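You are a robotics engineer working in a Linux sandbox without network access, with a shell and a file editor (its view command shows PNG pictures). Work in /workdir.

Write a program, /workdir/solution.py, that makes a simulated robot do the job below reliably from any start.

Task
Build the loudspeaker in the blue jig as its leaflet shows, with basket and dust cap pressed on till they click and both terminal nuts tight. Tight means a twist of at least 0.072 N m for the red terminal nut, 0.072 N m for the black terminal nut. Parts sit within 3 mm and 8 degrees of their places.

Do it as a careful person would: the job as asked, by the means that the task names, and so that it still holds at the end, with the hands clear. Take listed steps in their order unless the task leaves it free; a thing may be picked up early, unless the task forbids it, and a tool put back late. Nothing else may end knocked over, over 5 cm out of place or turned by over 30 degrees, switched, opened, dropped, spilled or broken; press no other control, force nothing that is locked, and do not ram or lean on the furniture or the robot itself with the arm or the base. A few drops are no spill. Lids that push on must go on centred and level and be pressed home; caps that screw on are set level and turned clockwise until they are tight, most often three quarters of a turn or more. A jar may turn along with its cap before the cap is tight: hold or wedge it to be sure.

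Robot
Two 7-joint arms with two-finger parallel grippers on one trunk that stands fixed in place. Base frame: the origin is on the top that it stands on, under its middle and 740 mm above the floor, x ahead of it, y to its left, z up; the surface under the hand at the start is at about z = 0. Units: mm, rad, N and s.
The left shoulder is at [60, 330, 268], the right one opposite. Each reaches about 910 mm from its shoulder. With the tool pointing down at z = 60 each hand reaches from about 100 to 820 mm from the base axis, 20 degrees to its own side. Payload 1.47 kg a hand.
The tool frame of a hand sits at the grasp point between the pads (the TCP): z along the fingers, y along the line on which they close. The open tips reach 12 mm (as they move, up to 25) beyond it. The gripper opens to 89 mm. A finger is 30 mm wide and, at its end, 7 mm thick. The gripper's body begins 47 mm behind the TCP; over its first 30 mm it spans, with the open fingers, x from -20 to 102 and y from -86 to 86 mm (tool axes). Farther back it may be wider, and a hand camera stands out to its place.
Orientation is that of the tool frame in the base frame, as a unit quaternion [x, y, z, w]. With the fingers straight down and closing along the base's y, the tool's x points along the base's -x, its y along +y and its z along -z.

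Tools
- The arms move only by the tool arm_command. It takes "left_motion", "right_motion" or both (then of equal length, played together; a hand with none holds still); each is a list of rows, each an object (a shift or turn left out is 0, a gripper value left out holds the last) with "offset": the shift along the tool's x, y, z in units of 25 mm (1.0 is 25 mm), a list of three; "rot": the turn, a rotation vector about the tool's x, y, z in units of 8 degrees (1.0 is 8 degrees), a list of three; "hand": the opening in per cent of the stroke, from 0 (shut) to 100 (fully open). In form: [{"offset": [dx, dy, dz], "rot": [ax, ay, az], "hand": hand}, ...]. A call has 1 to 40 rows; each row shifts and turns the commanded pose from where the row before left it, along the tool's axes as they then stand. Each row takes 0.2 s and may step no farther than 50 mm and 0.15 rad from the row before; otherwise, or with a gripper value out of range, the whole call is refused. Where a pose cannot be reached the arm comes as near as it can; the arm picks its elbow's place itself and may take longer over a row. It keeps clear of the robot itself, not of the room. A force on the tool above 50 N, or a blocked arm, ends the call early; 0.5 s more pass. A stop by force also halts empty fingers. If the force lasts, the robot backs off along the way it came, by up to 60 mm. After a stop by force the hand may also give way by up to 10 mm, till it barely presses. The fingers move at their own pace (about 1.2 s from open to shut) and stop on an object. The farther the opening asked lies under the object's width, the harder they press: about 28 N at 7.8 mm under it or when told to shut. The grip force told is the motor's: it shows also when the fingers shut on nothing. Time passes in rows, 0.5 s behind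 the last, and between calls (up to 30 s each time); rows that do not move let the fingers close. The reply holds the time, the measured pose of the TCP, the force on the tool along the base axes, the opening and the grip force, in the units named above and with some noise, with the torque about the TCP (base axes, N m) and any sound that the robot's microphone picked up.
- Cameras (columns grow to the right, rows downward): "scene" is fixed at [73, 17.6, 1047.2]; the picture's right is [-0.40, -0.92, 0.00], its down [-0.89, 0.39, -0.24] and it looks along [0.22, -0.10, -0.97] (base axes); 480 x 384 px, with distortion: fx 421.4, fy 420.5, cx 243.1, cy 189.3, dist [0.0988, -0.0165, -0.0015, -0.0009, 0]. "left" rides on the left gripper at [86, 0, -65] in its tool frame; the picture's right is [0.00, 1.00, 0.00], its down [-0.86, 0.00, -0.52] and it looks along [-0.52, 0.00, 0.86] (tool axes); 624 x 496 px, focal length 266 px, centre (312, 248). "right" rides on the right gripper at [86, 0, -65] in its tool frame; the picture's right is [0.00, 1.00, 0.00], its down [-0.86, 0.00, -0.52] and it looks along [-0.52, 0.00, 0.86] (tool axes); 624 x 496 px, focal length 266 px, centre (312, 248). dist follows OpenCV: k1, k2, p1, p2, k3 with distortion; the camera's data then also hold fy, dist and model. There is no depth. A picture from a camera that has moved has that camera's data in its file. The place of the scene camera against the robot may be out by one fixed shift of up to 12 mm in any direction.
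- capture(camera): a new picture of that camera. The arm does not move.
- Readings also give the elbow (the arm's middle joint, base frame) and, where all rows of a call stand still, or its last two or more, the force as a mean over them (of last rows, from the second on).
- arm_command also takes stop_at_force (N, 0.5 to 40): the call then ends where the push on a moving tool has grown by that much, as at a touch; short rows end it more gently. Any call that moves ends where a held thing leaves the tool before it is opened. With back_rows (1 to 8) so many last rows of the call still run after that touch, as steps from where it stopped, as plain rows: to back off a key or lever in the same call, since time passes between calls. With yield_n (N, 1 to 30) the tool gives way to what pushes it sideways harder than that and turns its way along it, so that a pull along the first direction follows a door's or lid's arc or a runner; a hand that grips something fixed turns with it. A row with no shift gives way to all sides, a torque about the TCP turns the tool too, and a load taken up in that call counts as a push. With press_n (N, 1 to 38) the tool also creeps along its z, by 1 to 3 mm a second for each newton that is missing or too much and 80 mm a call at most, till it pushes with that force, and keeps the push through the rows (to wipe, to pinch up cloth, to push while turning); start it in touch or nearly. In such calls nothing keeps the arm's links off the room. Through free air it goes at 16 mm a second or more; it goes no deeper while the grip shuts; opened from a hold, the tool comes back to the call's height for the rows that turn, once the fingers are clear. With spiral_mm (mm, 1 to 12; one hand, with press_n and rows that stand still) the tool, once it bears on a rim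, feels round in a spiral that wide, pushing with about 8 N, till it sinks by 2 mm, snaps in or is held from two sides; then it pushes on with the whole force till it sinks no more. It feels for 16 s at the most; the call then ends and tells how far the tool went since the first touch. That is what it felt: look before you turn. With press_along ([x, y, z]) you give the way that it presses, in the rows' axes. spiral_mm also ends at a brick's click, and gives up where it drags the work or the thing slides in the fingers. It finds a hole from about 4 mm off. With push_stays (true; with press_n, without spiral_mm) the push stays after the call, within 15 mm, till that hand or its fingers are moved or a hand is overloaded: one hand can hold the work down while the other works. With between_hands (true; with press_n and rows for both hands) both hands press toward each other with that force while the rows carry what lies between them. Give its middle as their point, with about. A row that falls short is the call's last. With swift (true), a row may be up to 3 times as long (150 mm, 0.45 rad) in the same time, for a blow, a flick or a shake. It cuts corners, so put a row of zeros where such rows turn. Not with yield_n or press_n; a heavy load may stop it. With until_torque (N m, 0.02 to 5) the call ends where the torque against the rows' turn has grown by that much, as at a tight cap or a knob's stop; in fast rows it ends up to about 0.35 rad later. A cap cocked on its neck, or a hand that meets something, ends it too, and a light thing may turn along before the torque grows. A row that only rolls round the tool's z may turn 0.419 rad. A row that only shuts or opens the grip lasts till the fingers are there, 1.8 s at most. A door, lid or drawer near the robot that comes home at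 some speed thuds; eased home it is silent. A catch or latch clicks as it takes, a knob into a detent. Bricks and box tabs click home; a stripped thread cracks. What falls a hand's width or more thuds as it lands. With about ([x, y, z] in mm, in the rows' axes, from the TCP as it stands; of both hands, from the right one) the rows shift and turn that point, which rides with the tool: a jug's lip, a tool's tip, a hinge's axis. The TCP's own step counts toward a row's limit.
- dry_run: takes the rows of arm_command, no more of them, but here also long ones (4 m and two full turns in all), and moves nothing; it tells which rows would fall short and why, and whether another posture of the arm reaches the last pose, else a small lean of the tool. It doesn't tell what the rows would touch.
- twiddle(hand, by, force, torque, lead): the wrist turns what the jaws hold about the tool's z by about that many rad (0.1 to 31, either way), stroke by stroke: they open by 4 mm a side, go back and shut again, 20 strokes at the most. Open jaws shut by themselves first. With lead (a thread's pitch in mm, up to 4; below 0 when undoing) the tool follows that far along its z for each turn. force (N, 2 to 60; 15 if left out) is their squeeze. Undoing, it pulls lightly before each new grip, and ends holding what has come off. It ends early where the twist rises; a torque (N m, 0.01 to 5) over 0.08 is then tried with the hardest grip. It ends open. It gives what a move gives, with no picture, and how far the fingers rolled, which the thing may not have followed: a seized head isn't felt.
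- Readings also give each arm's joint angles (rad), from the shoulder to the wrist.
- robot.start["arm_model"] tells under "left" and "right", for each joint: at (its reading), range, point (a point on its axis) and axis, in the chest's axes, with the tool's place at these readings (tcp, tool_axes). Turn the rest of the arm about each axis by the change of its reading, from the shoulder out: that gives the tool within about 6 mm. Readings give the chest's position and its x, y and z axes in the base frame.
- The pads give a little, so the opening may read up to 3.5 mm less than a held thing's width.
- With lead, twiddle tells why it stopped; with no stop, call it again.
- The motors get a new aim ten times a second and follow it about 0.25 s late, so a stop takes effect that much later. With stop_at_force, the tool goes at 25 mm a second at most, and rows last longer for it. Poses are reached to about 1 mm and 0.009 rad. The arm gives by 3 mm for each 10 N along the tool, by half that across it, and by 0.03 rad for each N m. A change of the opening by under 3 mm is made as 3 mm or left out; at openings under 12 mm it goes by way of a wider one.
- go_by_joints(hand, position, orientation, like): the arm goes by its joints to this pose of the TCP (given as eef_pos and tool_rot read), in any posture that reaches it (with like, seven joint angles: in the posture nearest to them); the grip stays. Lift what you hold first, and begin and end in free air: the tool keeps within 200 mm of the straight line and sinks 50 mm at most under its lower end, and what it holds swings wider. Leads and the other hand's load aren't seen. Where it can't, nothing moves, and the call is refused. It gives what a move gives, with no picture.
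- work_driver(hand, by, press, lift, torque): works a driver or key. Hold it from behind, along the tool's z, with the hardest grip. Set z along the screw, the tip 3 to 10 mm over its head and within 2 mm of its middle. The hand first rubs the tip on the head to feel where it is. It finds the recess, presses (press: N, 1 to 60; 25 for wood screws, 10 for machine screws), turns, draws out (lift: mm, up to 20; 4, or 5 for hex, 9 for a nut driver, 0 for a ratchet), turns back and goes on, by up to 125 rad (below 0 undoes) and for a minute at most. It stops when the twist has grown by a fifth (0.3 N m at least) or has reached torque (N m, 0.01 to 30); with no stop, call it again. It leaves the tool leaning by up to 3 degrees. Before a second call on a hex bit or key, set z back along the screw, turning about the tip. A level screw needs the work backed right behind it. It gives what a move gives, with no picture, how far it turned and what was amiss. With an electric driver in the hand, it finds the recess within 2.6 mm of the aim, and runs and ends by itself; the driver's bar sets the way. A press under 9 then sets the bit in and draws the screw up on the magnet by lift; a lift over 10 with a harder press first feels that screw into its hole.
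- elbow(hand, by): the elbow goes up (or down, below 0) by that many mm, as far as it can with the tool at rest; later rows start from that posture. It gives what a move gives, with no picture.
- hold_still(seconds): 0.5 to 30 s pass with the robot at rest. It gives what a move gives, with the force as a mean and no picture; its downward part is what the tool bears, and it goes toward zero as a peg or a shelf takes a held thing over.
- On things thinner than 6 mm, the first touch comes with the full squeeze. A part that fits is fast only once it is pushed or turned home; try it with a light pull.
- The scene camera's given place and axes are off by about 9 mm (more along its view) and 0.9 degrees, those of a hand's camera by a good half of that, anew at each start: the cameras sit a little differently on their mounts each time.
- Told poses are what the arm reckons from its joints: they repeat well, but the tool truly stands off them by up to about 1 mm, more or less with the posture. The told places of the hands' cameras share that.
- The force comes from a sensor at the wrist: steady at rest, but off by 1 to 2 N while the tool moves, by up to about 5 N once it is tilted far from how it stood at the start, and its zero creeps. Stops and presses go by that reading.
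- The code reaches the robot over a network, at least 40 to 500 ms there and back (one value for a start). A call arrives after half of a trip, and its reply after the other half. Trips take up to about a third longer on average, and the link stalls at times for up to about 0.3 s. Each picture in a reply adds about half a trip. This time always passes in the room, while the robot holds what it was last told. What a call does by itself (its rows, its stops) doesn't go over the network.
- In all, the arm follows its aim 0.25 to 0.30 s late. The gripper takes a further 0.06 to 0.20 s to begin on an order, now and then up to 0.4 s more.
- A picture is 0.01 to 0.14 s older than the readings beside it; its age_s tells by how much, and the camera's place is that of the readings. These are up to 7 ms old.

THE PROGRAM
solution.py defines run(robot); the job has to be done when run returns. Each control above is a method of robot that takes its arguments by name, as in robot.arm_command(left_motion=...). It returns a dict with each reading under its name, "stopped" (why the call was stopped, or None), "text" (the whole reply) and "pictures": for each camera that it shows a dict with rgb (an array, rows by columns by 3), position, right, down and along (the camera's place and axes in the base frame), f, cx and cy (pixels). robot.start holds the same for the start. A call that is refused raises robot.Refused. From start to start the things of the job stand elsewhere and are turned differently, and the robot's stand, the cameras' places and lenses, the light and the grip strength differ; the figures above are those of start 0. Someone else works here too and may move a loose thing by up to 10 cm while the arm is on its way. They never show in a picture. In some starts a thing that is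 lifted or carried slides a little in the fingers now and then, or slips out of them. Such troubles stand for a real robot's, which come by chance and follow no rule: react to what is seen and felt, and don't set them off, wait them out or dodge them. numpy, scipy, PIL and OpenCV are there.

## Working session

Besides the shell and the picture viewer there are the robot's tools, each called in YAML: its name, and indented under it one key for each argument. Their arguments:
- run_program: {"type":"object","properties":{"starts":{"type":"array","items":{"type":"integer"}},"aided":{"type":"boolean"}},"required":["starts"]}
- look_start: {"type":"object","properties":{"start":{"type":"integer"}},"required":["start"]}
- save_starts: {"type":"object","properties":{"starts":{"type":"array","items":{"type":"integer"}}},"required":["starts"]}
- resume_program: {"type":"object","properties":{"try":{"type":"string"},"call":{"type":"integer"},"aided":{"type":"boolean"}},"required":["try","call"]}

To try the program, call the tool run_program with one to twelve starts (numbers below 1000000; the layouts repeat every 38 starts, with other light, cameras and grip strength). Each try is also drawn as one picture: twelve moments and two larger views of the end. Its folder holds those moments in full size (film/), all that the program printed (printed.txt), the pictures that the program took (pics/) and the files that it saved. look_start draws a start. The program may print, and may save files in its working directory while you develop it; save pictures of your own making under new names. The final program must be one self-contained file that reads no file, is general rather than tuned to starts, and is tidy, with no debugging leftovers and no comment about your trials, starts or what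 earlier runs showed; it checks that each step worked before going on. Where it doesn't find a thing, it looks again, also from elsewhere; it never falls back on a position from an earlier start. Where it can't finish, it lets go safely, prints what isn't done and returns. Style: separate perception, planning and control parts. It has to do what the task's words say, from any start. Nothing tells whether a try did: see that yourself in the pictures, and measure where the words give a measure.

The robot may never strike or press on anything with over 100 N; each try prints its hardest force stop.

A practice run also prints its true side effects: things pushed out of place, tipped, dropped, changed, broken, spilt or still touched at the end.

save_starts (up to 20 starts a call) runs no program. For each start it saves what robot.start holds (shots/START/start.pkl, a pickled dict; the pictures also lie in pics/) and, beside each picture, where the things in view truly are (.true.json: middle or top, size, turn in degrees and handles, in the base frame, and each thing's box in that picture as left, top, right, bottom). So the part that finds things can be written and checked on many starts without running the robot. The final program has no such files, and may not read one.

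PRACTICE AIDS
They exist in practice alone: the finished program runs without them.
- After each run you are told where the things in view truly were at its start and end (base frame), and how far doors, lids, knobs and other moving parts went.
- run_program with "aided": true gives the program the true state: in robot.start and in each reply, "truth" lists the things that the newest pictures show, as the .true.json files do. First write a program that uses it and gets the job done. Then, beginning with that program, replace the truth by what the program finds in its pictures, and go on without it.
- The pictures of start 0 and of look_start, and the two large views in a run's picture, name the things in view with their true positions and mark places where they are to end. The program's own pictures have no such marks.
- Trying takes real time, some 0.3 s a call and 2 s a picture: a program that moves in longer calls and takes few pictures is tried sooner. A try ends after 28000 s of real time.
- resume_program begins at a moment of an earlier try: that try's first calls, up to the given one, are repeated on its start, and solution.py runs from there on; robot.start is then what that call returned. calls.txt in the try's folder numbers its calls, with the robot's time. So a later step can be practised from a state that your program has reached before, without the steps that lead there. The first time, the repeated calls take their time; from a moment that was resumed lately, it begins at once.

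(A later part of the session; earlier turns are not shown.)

```bash
cd /workdir && cat src/e_*.py src/f_*.py
```

```text
STOCK = [POLE_PLATE, COPPER_RING, MAGNET, TOP_PLATE, BASKET, *COLLARS.values(), *NUTS.values(), SPIDER, CONE,
         DUST_CAP, *[GASKET] * 4, CONE_STAND]
TALL = (CONE, BASKET, JIG)


class Scene:
    """What is known of the room and of the things in it: those that lie loose, are built in (by step) or are held."""

    TABLE_BACK, KIT_WIDTH = -50.0, 800.0

    def __init__(self):
        self.wall, self.jig, self.leaflet = -1500.0, None, None
        self.loose, self.built, self.load = [], {}, None
        self.disturbed = set()

    @property
    def front(self):
        """The x of the wall ahead, which the leaflet stands against."""
        return self.leaflet.place[0] + 205 if self.leaflet else 630.0

    def area(self, middle=None, reach=0.0):
        """Two corners of the table that the kit lies on, or of the part of it round a place."""
        corners = np.array([[self.TABLE_BACK, self.wall], [self.front, self.wall + self.KIT_WIDTH]])
        if middle is None:
            return corners
        return np.clip([middle[:2] - reach, middle[:2] + reach], corners[0], corners[1] + [0, 100])

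    def furniture(self, wary=True):
        """What the arm must keep off. Until the leaflet is found, being wary adds all places where it might stand."""
        blocks = [Box('wall', (-1000, -2000, -100), (2000, self.wall, 2000)),
                  Box('wall', (self.front, -2000, -100), (2000, 2000, 2000)), *LEFT_ARM_PARKED, *MAST]
        if self.leaflet:
            pose, half = self.leaflet.pose, 211
        elif wary:
            pose, half = shift(self.jig.place[0] + 130 if self.jig else 400), 1500
        else:
            return blocks
        return [*blocks, Box('paper', (-1, -half, -200), (328, half, 2), pose @ turn(y=-54))]

    def in_sight(self, sight, points):
        """Whether neither the fingers, nor the room, nor the robot's base hide some points."""
        seen = sight.shows(points, 2)
        for block in self.furniture(wary=False) + [RIGHT_COLUMN, RIGHT_FOOT]:
            seen[seen] = ~block.hides(sight.eye, points[seen], 0)
        return seen

    def things(self):
        return [thing for thing in [self.jig, *self.parts()] if thing]

    def parts(self):
        return [*self.built.values(), *self.loose]

    def around(self, thing):
        """The other things that may hide some of a thing."""
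        return [other for other in self.things() if other is not thing
                and apart(other.pose, thing.pose) < other.shape.radius + thing.shape.radius + 2 * other.shape.height]

    def overhanging(self, thing, floor):
        """The loose things that reach over a thing, above some height."""
        plan = cKDTree(thing.skin()[:, :2])
        return [other for other in self.loose if other is not thing and other.shape is not CONE_STAND
                and (plan.query(other.skin()[other.skin()[:, 2] > floor, :2])[0] < 4).any()]

    def missing(self):
        return list(Counter(STOCK) - Counter(thing.shape for thing in [*self.parts(), self.load] if thing))

    def forget_moved(self, views, kept=None):
        """Forgets the loose things that some new views no longer show in their places, and gives them."""
        moved = []
        for thing in [thing for thing in self.loose if thing is not kept]:
            others = self.around(thing)
            near = [view for view in best_views(thing, views, self, others, 2) if length(view.eye - thing.middle) < 360]
            if near and paint_match(thing, near, others) < 0.5 and examine(thing, near, self, others)[1] < 0.3:
                print('  forget', thing.shape, thing.place.round())  # DEV
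                NOTE('forget', thing, near, others)  # DEV
                self.loose.remove(thing)
                moved.append(thing)
        return moved

    def discover(self, views, area):
        """Looks in some views for the things that are missing; first for those that may hide others."""
        for tall in (True, False):
            shapes = [shape for shape in self.missing() if (shape in TALL) == tall]
            if not shapes:
                continue
            chart = Chart(views, self, *area, [thing for thing in self.things() if thing.shape in (CONE, BASKET)])
            matches = []
            for shape in shapes:
                count = 3 + 2 * STOCK.count(shape)
                for thing in cone_candidates(chart, self) if shape is CONE else chart.candidates(shape, count):
                    hiders = [other for other in self.around(thing) if other.shape in TALL]
                    matches.append(examine(thing, views, self, hiders, 4, *leeway(thing)))
            self.admit(matches)

    def discover_stray(self, shape, views, area, guesses=()):
        """Looks in some views for a part that has fallen: at some likely poses, and then anywhere in an area."""
        for candidates in ([Thing(shape, pose) for pose in guesses], stray_candidates(shape, views, self, area)):
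            if shape in self.missing():
                self.admit([examine(thing, views, self, self.around(thing), 3, 3, 12) for thing in candidates])

    def measure(self, thing, views):
        """Fits a loose thing to some close views. One that may have fallen is tried in each way that it could rest."""
        guesses = resting_poses(thing)
        if thing.shape in self.disturbed and thing.shape not in (*REVERSIBLE, *TALL):
            guesses += [guess.turned_over() for guess in guesses]
        fits = [examine(guess, views, self, self.around(thing), 4, *leeway(guess)) for guess in guesses]
        if len(fits) > 1: print('  either way', *[np.round([tilt_of(t.pose), t.lowest, m], 2) for t, m in fits])  # DEV
        return max(fits, key=lambda fit: plausibility(*fit, views, self.around(thing)))

    def has_room_for(self, thing):
        blocks = [*self.furniture(wary=False), RIGHT_FOOT, RIGHT_COLUMN]
        return (all((block.distance(thing.skin()) < -3).mean() < 0.15 for block in blocks)
                and not any(map(thing.overlaps, self.parts())))

    def admit(self, matches):
        """Takes in the missing things that match the pictures best."""
        for thing, match in sorted(matches, key=lambda pair: -pair[1]):
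            if match > GOOD_MATCH and thing.shape in self.missing() and self.has_room_for(thing):
                self.loose.append(simplest(thing))
                print('  found', thing.shape, thing.place.round(), round(tilt_of(thing.pose)), round(match, 2))  # DEV


def simplest(thing):
    """The same thing: top up if its faces are alike, with its y level if it is round, and flat if it seems to lie so."""
    if thing.shape in REVERSIBLE and thing.pose[2, 2] < 0:
        thing = thing.turned_over()
    thing = Thing(thing.shape, thing.pose @ turn(z=thing.shape.round * heading(thing.pose[2])))
    level = Thing(thing.shape, flat(*thing.middle[:2], 0, 0 if thing.shape.round else yaw_of(thing.pose)))
    if thing.shape is CONE or length(thing.pose[2, :2]) > 0.14 or thing.highest > thing.shape.height + 2.5:
        return thing
    return level if thing.pose[2, 2] > 0 else level.turned_over()


def levelled(thing, height):
    """The pose of a nearly upright thing, if it is known to stand level at some height."""
    return flat(*thing.middle[:2], height, yaw_of(thing.pose))


def leeway(thing):
    """By how much the height and the tilt of a loose thing may differ from what is expected."""
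    lies_flat = thing.shape is not CONE and length(thing.pose[2, :2]) < 1e-3 and thing.lowest < 3
    return (0.5, 0.0) if lies_flat else (4.0, 6.0)


# ======================================================================================
# Planning: postures and routes that keep clear
# ======================================================================================

SAFE_HEIGHT = 88.0
JOINT_COSTS = np.array([1, 2, 1, 1, 1, 1, 0.25])


class Chain:
    """The kinematics of one arm. A posture is a row of seven joint angles."""

    # Balls that cover the right arm, with all joints at zero: link, x, y, z from the shoulder, radius.
    BALLS = np.array([(0, 0, 0, 0, 55), (1, 0, 75, 0, 58), (1, 0, 80, 55, 52), (1, 0, 65, 115, 52),
                      (1, 0, 5, 160, 55), (2, 10, 0, 230, 52), (2, 52, 15, 293, 60), (3, 52, -68, 293, 62),
                      (3, 25, -85, 345, 48), (3, -5, -75, 400, 50), (3, -25, -10, 440, 55), (4, -25, 0, 510, 48),
                      (4, -25, -50, 570, 48), (4, -25, -50, 635, 52), (5, -25, 0, 635, 52),
                      (5, -101, 0, 640, 54), (5, -101, 0, 700, 44)], float)
    # Balls for the room that the robot keeps between its foot (link -1) or shoulder and its wrist or hand.
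    GUARDS = np.array([(-1, 17, 0, -203, 65), (-1, -26, 0, -203, 64), (0, 2, 5, -129, 63), (0, 13, -3, -75, 51),
                       (0, 10, -14, 4, 55), (1, -3, 49, 9, 67), (1, -2, 75, 30, 63), (1, 1, 64, 116, 54),
                       (4, -19, -3, 509, 60), (4, -25, -34, 570, 41), (4, -24, -47, 634, 52), (5, -28, 1, 651, 54),
                       (5, -101, 0, 640, 54), (6, -99, -7, 748, 45), (6, -102, -9, 790, 49), (6, -102, 19, 786, 40),
                       (6, -193, 0, 800, 24), (6, -68, 1, 781, 33)], float)

    def __init__(self, start, side):
        model, chest = start['arm_model'][side], np.array(start['chest position'])
        self.axes, self.points = unit(np.array(model['axis'])), model['point'] + chest
        self.read_at = np.array(model['at'])
        self.low, self.high = np.array(model['range']).T + [[0.03], [-0.03]]
        self.twists = np.zeros((7, 4, 4))
        self.twists[:, :3, :3] = np.cross(np.eye(3), self.axes[:, None])
        self.twists[:, :3, 3] = np.cross(self.points, self.axes)
        self.tool = shift(*model['tcp'] + chest)
        self.tool[:3, :3] = Rotation.from_matrix(np.transpose(model['tool_axes'])).as_matrix()
        self.shoulder = self.points[0]
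        self.from_zero = np.linalg.inv(self.links(np.zeros((1, 7)))[0]) @ shift(*self.shoulder)

    def links(self, postures):
        """For each posture, how each link has moved from where the arm's model was read."""
        angles = (postures - self.read_at)[..., None, None]
        links = np.eye(4) + np.sin(angles) * self.twists + (1 - np.cos(angles)) * (self.twists @ self.twists)
        for joint in range(1, 7):
            links[:, joint] = links[:, joint - 1] @ links[:, joint]
        return links

    def tools(self, postures):
        return self.links(postures)[:, 6] @ self.tool

    def balls(self, postures, table):
        """For each posture, where the balls of a table are. Those of link 7 are given in the tool frame."""
        links, foot = self.links(postures), np.tile(shift(*self.shoulder), (len(postures), 1, 1, 1))
        links = np.hstack([links @ self.from_zero, links[:, 6:] @ self.tool, foot])[:, table[:, 0].astype(int)]
        return np.einsum('nbij,bj->nbi', links[..., :3, :3], table[:, 1:4]) + links[..., :3, 3]

    def self_clearance(self, postures, fingers=()):
        """For each posture, how much nearer to itself the arm would go, with some balls for its fingers."""
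        table = np.vstack([self.GUARDS, *fingers])
        balls, radii, outer = self.balls(postures, table), table[:, 4], table[:, 0] > 1
        gaps = length(balls[:, outer, None] - balls[:, None, ~outer]) - radii[~outer]
        return (gaps.min(2) - radii[outer]).min(1)

    def cramped(self, postures):
        """For each posture, whether a joint is near the end of its range."""
        return np.minimum(postures - self.low, self.high - postures).min(1) < 0.13

    def postures(self, poses, swivel=0.0):
        """The posture for each pose of the tool, with the elbow leaning left by an angle; and which are reached."""
        x, y = (poses[:, :2, 3] - 250 * poses[:, :2, 2] - self.shoulder[:2]).T
        postures = np.tile([0.0, 0.0, 0.0, 2.0, 0.0, 1.0, 0.0], (len(poses), 1))
        postures[:, 0] = np.arctan2(y, x) * self.axes[0, 2]
        rolled = np.swapaxes(self.tools(postures), 1, 2)[:, :3, :3] @ poses[:, :3, :3]
        postures[:, 6] = np.arctan2(rolled[:, 1, 0], rolled[:, 0, 0]) * self.axes[0, 2]
        return self.follow(postures, poses, [0] * 8 + [swivel] * 18, 0.3)

    def follow(self, postures, poses, swivels=(None,) * 18, stride=0.12):
        """Leads postures to poses of the tool, stride by stride. Gives the postures and which poses are reached.

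        Where no swivel is asked of the elbow, the joints turn as little as they can, as they do on a straight move.
        """
        for swivel in swivels:
            links = self.links(postures)
            tools, turns = links[:, 6] @ self.tool, links[..., :3, :3]
            axes, points = (np.einsum('njab,jb->nja', turns, vectors) for vectors in (self.axes, self.points))
            errors = np.c_[(poses - tools)[:, :3, 3] / 300,
                           Rotation.from_matrix(poses[:, :3, :3] @ np.swapaxes(tools[:, :3, :3], 1, 2)).as_rotvec()]
            slopes = np.dstack([np.cross(axes, tools[:, None, :3, 3] - points - links[..., :3, 3]) / 300, axes])
            if swivel is not None:
                errors = np.c_[errors, -np.sin(np.radians(swivel)) - axes[:, 3, 2]]
                slopes = np.dstack([slopes, np.cross(axes, axes[:, 3:4])[..., 2] * (np.arange(7) < 3)])
            steps = np.linalg.solve(slopes @ np.swapaxes(slopes, 1, 2) + 1e-3 * np.eye(7), slopes @ errors[..., None])
            postures = postures + steps[..., 0] / np.maximum(np.abs(steps).max(1) / stride, 1)
        postures = np.radians(wrap(np.degrees(postures)))
        return postures, (np.abs(errors) < 3e-3).all(1) & ((postures > self.low) & (postures < self.high)).all(1)


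class Hand:
    """The room that the hand takes up at some opening, with what it holds (a thing in the tool frame)."""

    def __init__(self, opening, load=None):
        self.opening, self.boxes = opening, hand_boxes(opening)
        self.bulk = np.vstack([box.skin(100.0) for box in self.boxes[4:]])
        self.skin = np.vstack([box.skin(16.0) for box in self.boxes])
        self.guards = [(7, 0, side * (opening / 2 + out), tip_reach(opening) - back, radius)
                       for out, back, radius in ((0, 14, 25), (14, 47, 18), (38, 71, 21)) for side in (1, -1)]
        if load:
            self.boxes.append(Box('', *load.shape.bounds, load.pose))
            self.skin = np.vstack([self.skin, load.skin()[::9]])

    def lowest(self, pose):
        return carry(pose, self.skin)[:, 2].min()

    def cuts(self, pose, thing):
        """Whether the hand, at a pose, takes up some of the room of a thing."""
        skin = carry(inverse(pose), thing.skin())
        return min(box.distance(skin).min() for box in self.boxes) < -1


class Planner:
    """Tells how clear of the scene the arm is, and finds its routes."""

    SWIVELS = (0, 15, 30, 45, 60, -20)
    LINK_MARGIN = 10.0
    TRAVEL_MARGIN = 18.0
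    LONGEST_SWING = 0.9

    def __init__(self, chain, scene):
        self.chain, self.scene = chain, scene

    def link_clearance(self, postures, margin=LINK_MARGIN):
        """For each posture, by how much the arm's links keep their distance from the room and from each other."""
        balls, radii = self.chain.balls(postures, Chain.BALLS), Chain.BALLS[:, 4] + margin
        gaps = [(block.distance(balls) - radii).min(1) for block in self.scene.furniture()]
        return np.min([*gaps, self.chain.self_clearance(postures)], 0)

    def postures(self, paths, tight=False):
        """For each short path of the tool: its postures, with the elbow as upright as is safe; and if it has any.

        In a tight place the links give up most of their margin.
        """
        paths = np.asarray(paths)
        chosen, gaps = np.zeros(paths.shape[:2] + (7,)), np.zeros(len(paths))
        for swivel in self.SWIVELS:
            open_ = np.flatnonzero(gaps < 20)
            if len(open_):
                stages = [self.chain.postures(paths[open_, 0], swivel)]
                for poses in np.swapaxes(paths[open_, 1:], 0, 1):
                    stages.append(self.chain.follow(stages[-1][0], poses))
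                gap = np.min([self.link_clearance(postures, 1.0 if tight else self.LINK_MARGIN) * reached
                              for postures, reached in stages], 0)
                better = gap > 1.1 * gaps[open_]
                chosen[open_[better]] = np.stack([postures for postures, _ in stages], 1)[better]
                gaps[open_[better]] = gap[better]
        return chosen, gaps > 0

    def room_clearance(self, postures, hand):
        """For each posture, the hand's distance to the room and to the robot itself."""
        tools = self.chain.tools(postures)
        skin, bulk = (points @ np.swapaxes(tools[:, :3, :3], 1, 2) + tools[:, None, :3, 3]
                      for points in (hand.skin, hand.bulk))
        gaps = [bulk[..., 2], *(block.distance(skin) for block in [*self.scene.furniture(), RIGHT_FOOT, RIGHT_COLUMN])]
        return np.min([self.chain.self_clearance(postures, hand.guards), *(gap.min(1) for gap in gaps)], 0)

    def thing_clearance(self, tools, hand, ignored=()):
        """The least distance of the hand, in any of some poses, to the things on the table."""
        least = 100.0
        for thing in self.scene.things():
            for tool in tools if thing not in ignored else ():
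                back, size = inverse(tool), np.hypot(thing.shape.radius, thing.shape.height / 2)
                middle = carry(back, thing.middle)
                if length(middle) < size + 200:
                    boxes = [box for box in hand.boxes if box.distance(middle) - size < min(least, 25)]
                    skin = carry(back @ thing.pose, thing.shape.skin) if boxes else None
                    least = min([least] + [box.distance(skin).min() for box in boxes])
        return least

    def clearance(self, postures, hand, ignored=()):
        return min(self.room_clearance(postures, hand).min(),
                   self.thing_clearance(self.chain.tools(postures), hand, ignored))

    def route(self, start, goal, hand, barred=None):
        """The postures to pass on a clear way from one posture to another, not starting with a barred one; or None."""
        stops = [start, goal]
        for end in self.chain.tools(np.array(stops)):
            inward = (self.chain.shoulder + [290, 70, 0] - end[:3, 3]) * [1, 1, 0]
            postures, found = self.postures([[shift(*share * inward + rise * UP) @ end]
                                             for share in (0, 0.3, 1) for rise in (35, 90, 170)])
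            stops += list(postures[found, 0])
        stops = np.array(stops)
        margins = np.full(len(stops), self.TRAVEL_MARGIN)
        margins[:2] = np.minimum(margins[:2], [self.clearance(stops[[end]], hand) - 1.5 for end in (0, 1)])
        slack = min(self.link_clearance(stops[:2]).min() - 3, -2)
        places = self.chain.tools(stops)[:, :3, 3]
        costs = length(places[:, None] - places) + 60 * length(stops[:, None] - stops) + 80
        if barred is not None:
            costs[0] *= [length(self.swings(start, stop)[0] - barred) > 0.05 for stop in stops]
        passed = set()
        while True:
            before, path = dijkstra(costs, indices=0, return_predecessors=True)[1], [1]
            if before[1] < 0:
                return None
            while path[0] != 0:
                path.insert(0, before[path[0]])
            legs = list(zip(path, path[1:]))
            for a, b in [leg for leg in legs if leg not in passed]:
                swept = np.linspace(stops[a], stops[b], int(costs[a, b] / 14))
                if self.link_clearance(swept).min() < slack or self.clearance(swept, hand) < margins[[a, b]].min():
                    costs[a, b] = 0
                    break
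                passed.add((a, b))
            else:
                return [posture for a, b in legs for posture in self.swings(stops[a], stops[b])]

    def sidestep(self, posture, hand):
        """A short straight shift that gives the arm the most room."""
        shifts = np.array([shift(*step) for step in grid((0, 25, -25), (0, 25, -25), (0, 25))])
        ends, reached = self.chain.follow(np.tile(posture, (len(shifts), 1)), shifts @ self.chain.tools(posture[None]))
        gaps = np.minimum(self.link_clearance(ends), [3 * self.clearance(end[None], hand) for end in ends])
        return shifts[np.where(reached, gaps, -np.inf).argmax()]

    def swings(self, start, end):
        return np.linspace(start, end, int(np.abs(end - start)[:6].max() / self.LONGEST_SWING) + 2)[1:]


def survey_poses(planner, camera, area, views, count, start):
    """Poses from which the camera adds most to what some views show of an area, in a handy order."""
    scene, (low, high) = planner.scene, area
    spots = grid(spaced(low[0], high[0], 25), spaced(low[1], high[1], 25), [5])
    places = grid(spaced(max(low[0] - 90, 40), high[0] + 60, 90), spaced(low[1] - 60, high[1] - 40, 90), [190, 300])
    poses = np.array([tool_pose(place, yaw) for place in places for yaw in range(15, 360, 60)])
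    postures, found = planner.postures(poses[:, None])
    found[found] = planner.room_clearance(postures[found, 0], Hand(FULL_OPENING)) > 25
    poses, postures = poses[found], postures[found, 0]

    def rays_from(sight):
        """The lines of sight to the spots, and how well each spot is seen."""
        nearness = np.clip(2.6 - length(spots - sight.eye) / 240, 0, 1)
        return unit(spots - sight.eye), scene.in_sight(sight, spots) * nearness

    rays, quality = map(np.array, zip(*[rays_from(Sight(pose, camera, FULL_OPENING)) for pose in poses]))
    wanted, sights, chosen = np.ones(len(spots)), list(views), []
    for _ in range(count):
        for known_rays, known in map(rays_from, sights):
            wanted *= 1 - 0.7 * known
            quality *= 1 - known * np.clip(0.95 - length(rays - known_rays) / 0.5, 0, 1)
        chosen.append((quality @ wanted).argmax())
        sights = [Sight(poses[chosen[-1]], camera, FULL_OPENING)]
    while chosen:
        nearest = chosen.pop(length((postures[chosen] - start) * JOINT_COSTS).argmin())
        start = postures[nearest]
        yield poses[nearest]


def aimed_at(camera, point, yaw, pitch, distance):
    """The pose of the tool at which the camera has a point before it, at some distance."""
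    pose = tool_pose((0, 0, 0), yaw, pitch)
    return shift(*point - carry(pose @ camera.mount, distance * unit(np.array([0, -0.1, 1])))) @ pose


def low_viewpoints(planner, camera, thing, hand):
    """Poses all round a thing from which the camera sees under what stands on it."""
    poses = np.array([aimed_at(camera, thing.place, yaw, 25, 280) for yaw in range(0, 360, 45)])
    postures, found = planner.postures(poses[:, None])
    return [pose for pose, posture in zip(poses[found], postures[found]) if planner.clearance(posture, hand) > 15]


def viewpoints(planner, camera, thing, hand, eyes, start):
    """Yields poses for a close look at a thing, from another side than some eyes have."""
    sides = grid(range(0, 360, 30), (0, -20, 20), (175, 215, 290))
    poses = np.array([aimed_at(camera, thing.middle, *side) for side in sides])
    postures, found = planner.postures(poses[:, None])
    lines = (poses @ camera.mount)[:, :3, 3] - thing.middle
    costs = length(lines) / 60 + length((postures[:, 0] - start) * JOINT_COSTS) + 4 * length(poses[:, :2, 2])
    costs += 3 * planner.chain.cramped(postures[:, 0])
    for eye in eyes:
        costs += 12 * np.maximum(0.7 - length(unit(lines) - unit(eye - thing.middle)), 0)
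    points, others = thing.skin()[::len(thing.shape.skin) // 16], planner.scene.around(thing)
    for index in [index for index in np.argsort(costs) if found[index]]:
        sight = Sight(poses[index], camera, hand.opening)
        if (hand.lowest(poses[index]) > SAFE_HEIGHT - 10 and planner.scene.in_sight(sight, points).mean() > 0.7
                and (thing not in planner.scene.loose or unhidden(sight, points, others).mean() > 0.6)
                and planner.clearance(postures[index], hand) > 12):
            yield poses[index]
```

```bash
cd /workdir && cat src/h_*.py src/i_*.py; cat dev/near.py /tmp/n.py dev/tight.py /tmp/a.py dev/off.py dev/ed.py
```

```text
# ======================================================================================
# Control: the arm
# ======================================================================================

TOUCH = 5.0


class Trouble(Exception):
    """A step did not go as planned."""


class NoWay(Trouble):
    """The arm cannot get to a pose."""


class Arm:
    """One arm and its camera. Its poses are given as the camera's pictures reckon them.

    `aim` is the pose last asked for, and `entry` is where the hand's last journey through free air ended.
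    """

    def __init__(self, robot, side, scene):
        self.robot, self.side, self.reply = robot, side, robot.start
        self.planner = Planner(Chain(robot.start, side), scene)
        self.camera = Camera(robot.start['pictures'][side])
        self.bias, self.heard = np.zeros(3), ''
        self.aim = self.entry = self.pose

    def reading(self, name):
        return np.array(self.reply[f'{self.side}_{name}'], float)

    @property
    def pose(self):
        pose = shift(*self.reading('eef_pos') + self.bias)
        pose[:3, :3] = Rotation.from_quat(self.reading('tool_rot')).as_matrix()
        return pose

    @property
    def posture(self):
        return self.reading('joint angles')

    @property
    def opening(self):
        return float(self.reading('width'))

    @property
    def hand(self):
        return Hand(self.opening, self.planner.scene.load)

    def view_in(self, reply):
        return View(reply['pictures'][self.side], self.camera, self.opening, self.reading('eef_pos'))

    def look(self):
        """Takes a picture once the arm has come to rest."""
        self.play([{}], self.aim)
        view = self.view_in(self.robot.capture(camera=self.side))
        change = (view.tool - self.pose)[:3, 3]
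        self.bias, self.aim = self.bias + change, shift(*change) @ self.aim
        return view

    def order(self, control, aim, **arguments):
        """Calls a control that leads to an aim (None if it is not known). Gives the reason if it was stopped."""
        try:
            self.reply = control(**arguments)
        except self.robot.Refused as refusal:
            raise NoWay(f'a move was refused: {refusal}') from None
        self.heard += str(self.reply.get('heard', ''))
        self.aim = self.pose if aim is None or self.reply['stopped'] else aim
        return self.reply['stopped']

    def play(self, rows, aim=None, **options):
        return self.order(self.robot.arm_command, aim, **{f'{self.side}_motion': rows}, **options)

    def line(self, pose, stride=30.0, opening=None, **options):
        """Goes straight to a pose. Gives the reason if it was stopped."""
        start, step = self.aim, step_between(self.aim, pose)
        count = min(int(max(length(step[:3]) / stride, length(step[3:]) / 7)) + 1, 40)
        axes = [nudged(start, step * row / count)[:3, :3] for row in range(count)]
        rows = [{'offset': (step[:3] @ turned / count / 25).tolist(), 'rot': (step[3:] @ turned / count / 8).tolist()}
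                for turned in axes]
        if opening:
            rows[0]['hand'] = 100 * opening / FULL_OPENING
        stopped = self.play(rows, pose, **options)
        if stopped and "on the row's line" in stopped:
            way = unit(step[:3])
            self.aim = shift(*way * (way @ (self.pose - pose)[:3, 3])) @ pose
        return stopped

    def glide(self, pose, stride=30.0, **options):
        """Goes straight to a pose, where nothing should be in the way."""
        for _ in range(2):
            stopped = self.line(pose, stride, **options)
            if stopped and (self.planner.scene.load or 'left the tool' not in stopped):
                raise Trouble(stopped.split(';')[0])
            if length((self.pose - pose)[:3, 3]) < 3:
                return
            self.aim = self.pose
        raise Trouble('the hand fell short')

    def rise(self, least=0.0):
        """Lifts the hand, with what it holds, clear of whatever lies on the table."""
        self.glide(hover_over(self.aim, self.hand, UP, least), 15)

    def back_out(self):
        """Takes the hand back the way that it came in."""
        self.glide(shift(*(self.entry - self.aim)[:3, 3]) @ self.aim, 15)
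        self.rise()

    def set_opening(self, opening):
        return self.play([{'hand': float(np.clip(100 * opening / FULL_OPENING, 0, 100))}], self.aim)

    def swing(self, pose, posture):
        stopped = self.order(self.robot.go_by_joints, pose, hand=self.side, position=(pose[:3, 3] - self.bias).tolist(),
                             orientation=Rotation.from_matrix(pose[:3, :3]).as_quat().tolist(), like=posture.tolist())
        self.entry = self.aim
        if stopped:
            raise Trouble(stopped.split(';')[0])

    def travel(self, pose, posture=None):
        """Goes to a pose in free air, around whatever is in the way."""
        if posture is None:
            postures, found = self.planner.postures([[pose]])
            if not found[0]:
                raise NoWay('a pose is out of reach')
            posture = postures[0, 0]
        stop = None
        for attempt in range(3):
            route = self.planner.route(self.posture, posture, self.hand, barred=stop)
            if not route:
                break
            with contextlib.suppress(NoWay):
                for stop in route:
                    self.swing(pose if stop is route[-1] else self.planner.chain.tools(stop[None])[0], stop)
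                return
            if attempt == 1:
                self.glide(self.planner.sidestep(self.posture, self.hand) @ self.aim)
        raise NoWay('there is no clear way for the arm')


# ======================================================================================
# Control: looking
# ======================================================================================


class Observer:
    """Takes the right hand's camera about, to keep the scene up to date.

    `views` are the pictures since anything was last moved, and `lost` is a thing that is no longer where it was.
    """

    def __init__(self, robot):
        self.robot, self.scene = robot, Scene()
        self.arm = Arm(robot, 'right', self.scene)
        self.planner, self.camera = self.arm.planner, self.arm.camera
        self.views, self.lost = [], None

    def look(self):
        self.views.append(self.arm.look())
        return self.views[-1]

    def look_from(self, poses, count=None):
        """Takes a picture from each pose that the arm gets to, or from the first few."""
        views = []
        for pose in poses:
            try:
                self.arm.travel(pose)
            except Trouble:
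                continue
            views.append(self.look())
            if len(views) == count:
                break
        return views

    def survey(self, area, count):
        self.arm.set_opening(FULL_OPENING)
        return self.look_from(survey_poses(self.planner, self.camera, area, self.views, count, self.arm.posture))

    def look_at(self, thing, eyes=()):
        poses = viewpoints(self.planner, self.camera, thing, self.arm.hand, eyes, self.arm.posture)
        return self.look_from(itertools.islice(poses, 6), 1)

    def park_left_arm(self):
        left, parked = Arm(self.robot, 'left', self.scene), tool_pose((470, 480, 400), 20)
        left.swing(parked, left.planner.chain.postures(parked[None])[0][0])

    def explore(self):
        """Finds the wall, the jig, the leaflet and the parts."""
        scene = self.scene
        self.views.append(self.arm.view_in(self.robot.start))
        scene.wall = find_wall(Chart(self.views, scene, (0, -1100), (400, -400), [])) + 15
        self.find_jig()
        scene.leaflet = find_leaflet(scene.jig, self.views)
        self.survey(scene.area(), 9)
        scene.wall -= 60
        scene.wall = find_wall(Chart(self.views, scene, (0, scene.wall), (400, -400), [])) + 2
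        scene.leaflet = find_leaflet(scene.jig, self.views)
        scene.discover(self.views, scene.area())
        upright = [thing for thing in scene.things() if thing.shape not in (CONE, CONE_STAND, GASKET)]
        calibrate(self.camera, upright, self.views, (3, 2, 1.5))
        if scene.missing():
            self.survey(scene.area(), 6)
            scene.discover(self.views, scene.area())

    def find_jig(self):
        """Finds the jig, and looks at it from all round to learn where the camera sits on the hand."""
        scene = self.scene
        area = np.array([[100, scene.wall + 150], [560, scene.wall + 600]])
        for _ in range(5):
            self.survey(area, 2)
            scene.jig = jig = find_jig(self.views, scene, area)
            if jig:
                outward = heading(jig.place[:2] - RIGHT_COLUMN.at)
                sides = (-130, 115), (-60, 140), (10, 115), (80, 140), (150, 115)
                views = self.look_from(tool_pose(carry(jig.pose, (-24, 0, height)), outward + yaw)
                                       for yaw, height in sides)
                align_with_readings(self.camera, self.views)
                scene.jig = calibrate_on_jig(self.camera, jig, views, self.views)
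            if scene.jig:
                return
        raise Trouble('the jig was not found')

    def lose(self, thing):
        """Notes that a thing has gone from its place."""
        if thing in self.scene.loose:
            self.scene.loose.remove(thing)
        self.scene.disturbed.add(thing.shape)
        self.views, self.lost = [], thing

    def take_stock(self, area, stray=None):
        """Brings the scene up to date in an area. A stray shape is sought in any pose."""
        self.scene.forget_moved(self.views)
        self.scene.discover(self.views, area)
        if stray in self.scene.missing() and self.views:
            middle = np.r_[area.mean(0), 0]
            views = sorted(self.views, key=lambda view: length(view.eye - middle))[:int(np.ptp(area[:, 0]) / 38)]
            self.scene.discover_stray(stray, views, area, open_seats(self.scene, stray))

    def find_lost(self):
        """Looks round the place where a thing was lost."""
        scene, thing, self.lost = self.scene, self.lost, None
        area = scene.area(thing.middle, 150)
        self.survey(area, 2)
        self.take_stock(area)
        if thing.shape in scene.missing():
            self.survey(area, 2)
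            for _ in range(3):
                self.look_at(Thing(MAGNET, shift(*thing.middle[:2], 40)), [view.eye for view in self.views[4:]])
            self.take_stock(area, thing.shape)

    def locate(self, thing, views):
        """Measures a loose thing in some close views, and checks that all round it is as it was."""
        scene, others = self.scene, self.scene.around(thing)
        fitted, match = scene.measure(thing, views)
        print('  locate', thing.shape, step_between(thing.pose, fitted.pose).round(1), fitted.place.round(1), round(match, 2))  # DEV
        NOTE('locate', fitted, views, others)  # DEV
        if match > (FAINT_MATCH if thing.shape is GASKET else GOOD_MATCH):
            thing.pose = fitted.pose
        elif best_views(thing, views, scene, others, 1):
            self.lose(thing)
            raise Trouble(f'the {thing.shape} is not where it was')
        for other in scene.forget_moved(views[-1:], thing):
            self.lose(other)
            raise Trouble(f'the {other.shape} is not where it was')


exec(open('/workdir/dev/off.py').read())
def case(d,p,n=None):
    r=Rec(d);pl=r.planner(n);return d,pl,min(pl.scene.loose,key=lambda t:length(t.place[:2]-p)),(r.states[n] if n else r.last)['q']
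C=[('034_start83',(48,-463)),('034_start83',(351,-368)),('034_start92',(42,-413)),('034_start98',(96,-403)),('034_start100',(372,-473)),('034_start100',(88,-433)),('034_start100',(56,-244))]
exec(open('/workdir/dev/near.py').read())
for c in [C[i] for i in (0,2,3,5,6)]:
    d,pl,t,q=case(*c);print(d,t.shape,t.place.round(),round(tilt_of(t.pose)),'wall',round(pl.scene.wall))
    def info(w):
        P=pl.postures([w.path],True)[0][0];return (pl.chain.self_clearance(P,Hand(w.opening).guards).min().round(1),pl.link_clearance(P).min().round(1),pl.room_clearance(P,Hand(w.opening)).min().round(1))
    G=list(grasps(pl,t,q));S={}
    for g in G: S.setdefault((g.lean,g.width),[]).append(info(g))
    for k,v in S.items(): print('  ',k,len(v),np.array(v[0]),np.array(max(v,key=min)))
    D=list(itertools.islice(drags(pl,t,q),40))
    if D: print('   drags',len(D),np.array(info(D[0])),np.array(max(map(info,D),key=min)))
exec(open('/workdir/dev/off.py').read())
q=np.array([-1.007,-0.581,0.627,2.297,0.335,1.346,2.601])
def cases():
    for k,p in [(0,(362,-466)),(9,(144,-499)),(10,(345,-773)),(16,(318,-571)),(28,(618,-374)),(31,(401,-467)),(31,(2,-74)),(33,(344,-576)),(5,(208,-431))]:
        sc,pl=layout(k);sc.wall+=2;yield k,sc,pl,min(sc.loose,key=lambda t:length(t.place[:2]-p))
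    r=Rec('022_start7');pl=r.planner();yield 7,pl.scene,pl,min(pl.scene.loose,key=lambda t:length(t.place[:2]-(48,-463)))
    V,cam,th,sc=loadc('/workdir/runs/011_start24');sc,pl=layout(24);yield 24,sc,pl,min(th,key=lambda t:length(t.place[:2]-RIGHT_COLUMN.at))
exec(open('/workdir/dev/tight.py').read())
def more():
    for d,p in (('025_start50',(72,-426)),('025_start50',(190,-338))):
        r=Rec(d);pl=r.planner(100);yield d,pl.scene,pl,min(pl.scene.loose,key=lambda t:length(t.place[:2]-p))
    sc,pl=layout(19);sc.loose=[t for t in sc.loose if t.shape is not TOP_PLATE]+[Thing(TOP_PLATE,shift(68,-194))];yield 19,sc,pl,sc.loose[-1]
for k,sc,pl,t in itertools.chain(cases(),more()):
    if t.shape.round: t.pose=shift(*t.place)
    I=[o for o in sc.loose if o.shape is CONE and k in(10,24)];t0=time.time();g=next(grasps(pl,t,q,I),None)
    t1=time.time();d=next(drags(pl,t,q,I),None)
    print(k,t.shape,t.place.round(),g and (g.lean,g.width,pl.room_clearance(pl.postures([g.path])[0][0],Hand(g.opening)).min().round(1)),round(t1-t0),round(time.time()-t1),*(((d.path[-2]-d.pose)[:2,3].round(),(carry(d.pose,(0,0,24))-t.place).round(),d.pose[:3,2],round(d.merit,1),pl.room_clearance(pl.postures([d.path])[0][0],Hand(0)).min().round(1)) if d else ()))
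import glob,pickle,json,time,sys,os
exec(''.join(open(f).read() for f in sorted(glob.glob('/workdir/src/*.py'))))
np.set_printoptions(precision=2,suppress=True,linewidth=170)
def draw(view,thing,others=(),size=300,pad=10,label=''):
    o=Outline.of(thing,view,others);uv=view.project(carry(thing.pose,o.points));al=view.project(thing.skin())
    lo=np.clip(al.min(0)-pad,0,[600,470]).astype(int);hi=np.clip(al.max(0)+pad,lo+16,[624,496]).astype(int)
    z=min(size/(hi-lo));im=cv2.resize(view.rgb[lo[1]:hi[1],lo[0]:hi[0],::-1],None,fx=z,fy=z,interpolation=cv2.INTER_CUBIC)
    im=(255*(im/255.)**.75).astype(np.uint8)
    for q,w in zip(uv,o.weights): cv2.circle(im,tuple(((q-lo+.5)*z).astype(int)),1 if w==1 and size>250 else 0,(0,255,0) if w==1 else (255,0,255),-1)
    im=im[::-1,::-1].copy();cv2.putText(im,label,(2,12),0,.42,(0,255,255),1);return im
def tile(ims,n,name='/workdir/v/a.jpg'):
    h=max(i.shape[0] for i in ims);w=max(i.shape[1] for i in ims)
    o=np.zeros((h*((len(ims)+n-1)//n),w*n,3),np.uint8)
    for k,i in enumerate(ims): o[k//n*h:k//n*h+i.shape[0],k%n*w:k%n*w+i.shape[1]]=i
    cv2.imwrite(name,o,[1,90])
NAMES={'pole plate':POLE_PLATE,'copper ring':COPPER_RING,'ring magnet':MAGNET,'top plate':TOP_PLATE,'speaker basket':BASKET,'red terminal collar':COLLARS['red'],'black terminal collar':COLLARS['black'],'red terminal nut':NUTS['red'],'black terminal nut':NUTS['black'],'yellow spider':SPIDER,'speaker cone':CONE,'dust cap':DUST_CAP,'gasket segment':GASKET,'cone stand':CONE_STAND,'loudspeaker leaflet':LEAFLET}
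def true_thing(t):
    sh=NAMES.get(t['name'])
    if sh is None: return None
    x,y,z=t['centre'];P=flat(x,y,t['foot_top_z'][0] if not t['tilt'] else 0,t['yaw']+90)
    P=P@shift({BASKET:13,GASKET:6,LEAFLET:-96.5}.get(sh,0));th=Thing(sh,P);th.tilt=t['tilt'];return th
def truth_of(k):
    T={}
    for c in ('scene','right','left'):
        for t in json.load(open(f'/workdir/shots/{k%38}/pics/000_{c}.true.json'))['things']: T[(t['name'],tuple(t['centre']))]=t
    return list(T.values())
def load(d):
    S=pickle.load(open(d+'/shots.pkl','rb'));cam=Camera(S[0]);V=[View(s,cam,s['w'],None) for s in S];T={}
    for s,v in zip(S,V):
        v.tag=s['tag']
        for t in s.get('truth') or []: T[(t['name'],tuple(t['centre']))]=t
    for t in truth_of(int(d.split('start')[-1])): T[(t['name'],tuple(t['centre']))]=t
    return V,cam,list(T.values())
DS=sorted(glob.glob('/workdir/runs/011_*'))+['/workdir/runs/010_start3','/workdir/runs/010_start25']
def loadc(d):
    V,cam,T=load(d);sc=Scene();cam.mount,jp=pickle.load(open('/workdir/dev/cal.pkl','rb'))[d];sc.jig=Thing(JIG,jp);sc.wall=jp[1,3]-360
    th=[x for x in map(true_thing,T) if x];return V,cam,th,sc
SH={s.name:s for s in STOCK+[JIG,LEAFLET]}
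class Rec:
    def __init__(s,d):
        s.d=d=sorted(glob.glob(f'/workdir/runs/{d}'))[-1];s.__dict__.update(pickle.load(open(d+'/rec.pkl','rb')));s.last=s.states[max(s.states)]
        s.cam=Camera(s.shots[0]);s.cam.mount=s.last['mount'];s.cam.table_hue=s.last['hue'];s.c={};s.k=int(d.split('start')[-1].split('_')[0])
    def v(s,i):
        if i not in s.c: p=s.shots[i];s.c[i]=View(dict(p,rgb=cv2.imdecode(p['rgb'],1)),s.cam,p['w'],None);s.c[i].index=i
        return s.c[i]
    def V(s,r): return [s.v(i) for i in r]
    def scene(s,n=None):
        st=s.states[n] if n is not None else s.last;T=lambda t:t and Thing(SH[t[0]],t[1]);c=Scene()
        c.wall,c.jig,c.leaflet,c.loose,c.built=st['wall'],T(st['jig']),T(st['leaflet']),[T(t) for t in st['loose']],{k:T(t) for k,t in zip(STEPS,st['built']) if t};return c
    def planner(s,n=None): return Planner(Chain(pickle.load(open(f'/workdir/shots/{s.k%38}/start.pkl','rb')),'right'),s.scene(n))
    def show(s,sel=lambda tag,name:True,n=6,size=300,pad=14):
        tile([draw(s.v(i),Thing(SH[name],pose),[Thing(SH[a],b) for a,b in o],size,pad,f'{i} {tag} {name}') for tag,name,pose,vs,m,o in s.notes if sel(tag,name) for i in vs],n)
    def pics(s,r,n=4,f=.6):
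        ims=[cv2.resize(s.v(i).rgb[::-1,::-1,::-1],None,fx=f,fy=f,interpolation=cv2.INTER_AREA) for i in r]
        for i,im in zip(r,ims): cv2.putText(im,str(i),(2,14),0,.5,(0,255,255),1)
        tile(ims,n)
def layout(k):
    T=truth_of(k);th=[x for x in map(true_thing,T) if x];sc=Scene()
    L=[t for t in T if t['name']=='loudspeaker leaflet']
    if not L: return None,None
    x,y,_=L[0]['centre'];sc.jig=Thing(JIG,flat(x-254,y));sc.wall=y-360
    sc.leaflet=[t for t in th if t.shape is LEAFLET][0];sc.loose=[t for t in th if t.shape is not LEAFLET]
    return sc,Planner(Chain(pickle.load(open(f'/workdir/shots/{k%38}/start.pkl','rb')),'right'),sc)
def NOTE(*a): pass
JIGS=pickle.load(open('/workdir/dev/jigs.pkl','rb'))
def layout(k):
    T=truth_of(k);th=[x for x in map(true_thing,T) if x];sc=Scene();x,y=np.ravel(JIGS[k])[:2]
    sc.jig=Thing(JIG,flat(x,y));sc.wall=y-360
    L=[t for t in th if t.shape is LEAFLET];sc.leaflet=L[0] if L else Thing(LEAFLET,shift(x+157,y));sc.loose=[t for t in th if t.shape is not LEAFLET]
    return sc,Planner(Chain(pickle.load(open(f'/workdir/shots/{k%38}/start.pkl','rb')),'right'),sc)
def sub(p,*pairs):
    p='/workdir/src/'+[f for f in __import__('os').listdir('/workdir/src') if f.startswith(p)][0];s=open(p).read()
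    for a,b in zip(pairs[::2],pairs[1::2]):
        if isinstance(a,tuple): i=s.index(a[0]);s=s[:i]+b+(s[s.index(a[1],i):] if a[1] else '')
        else: assert a in s,(p,a); s=s.replace(a,b)
    open(p,'w').write(s)
```

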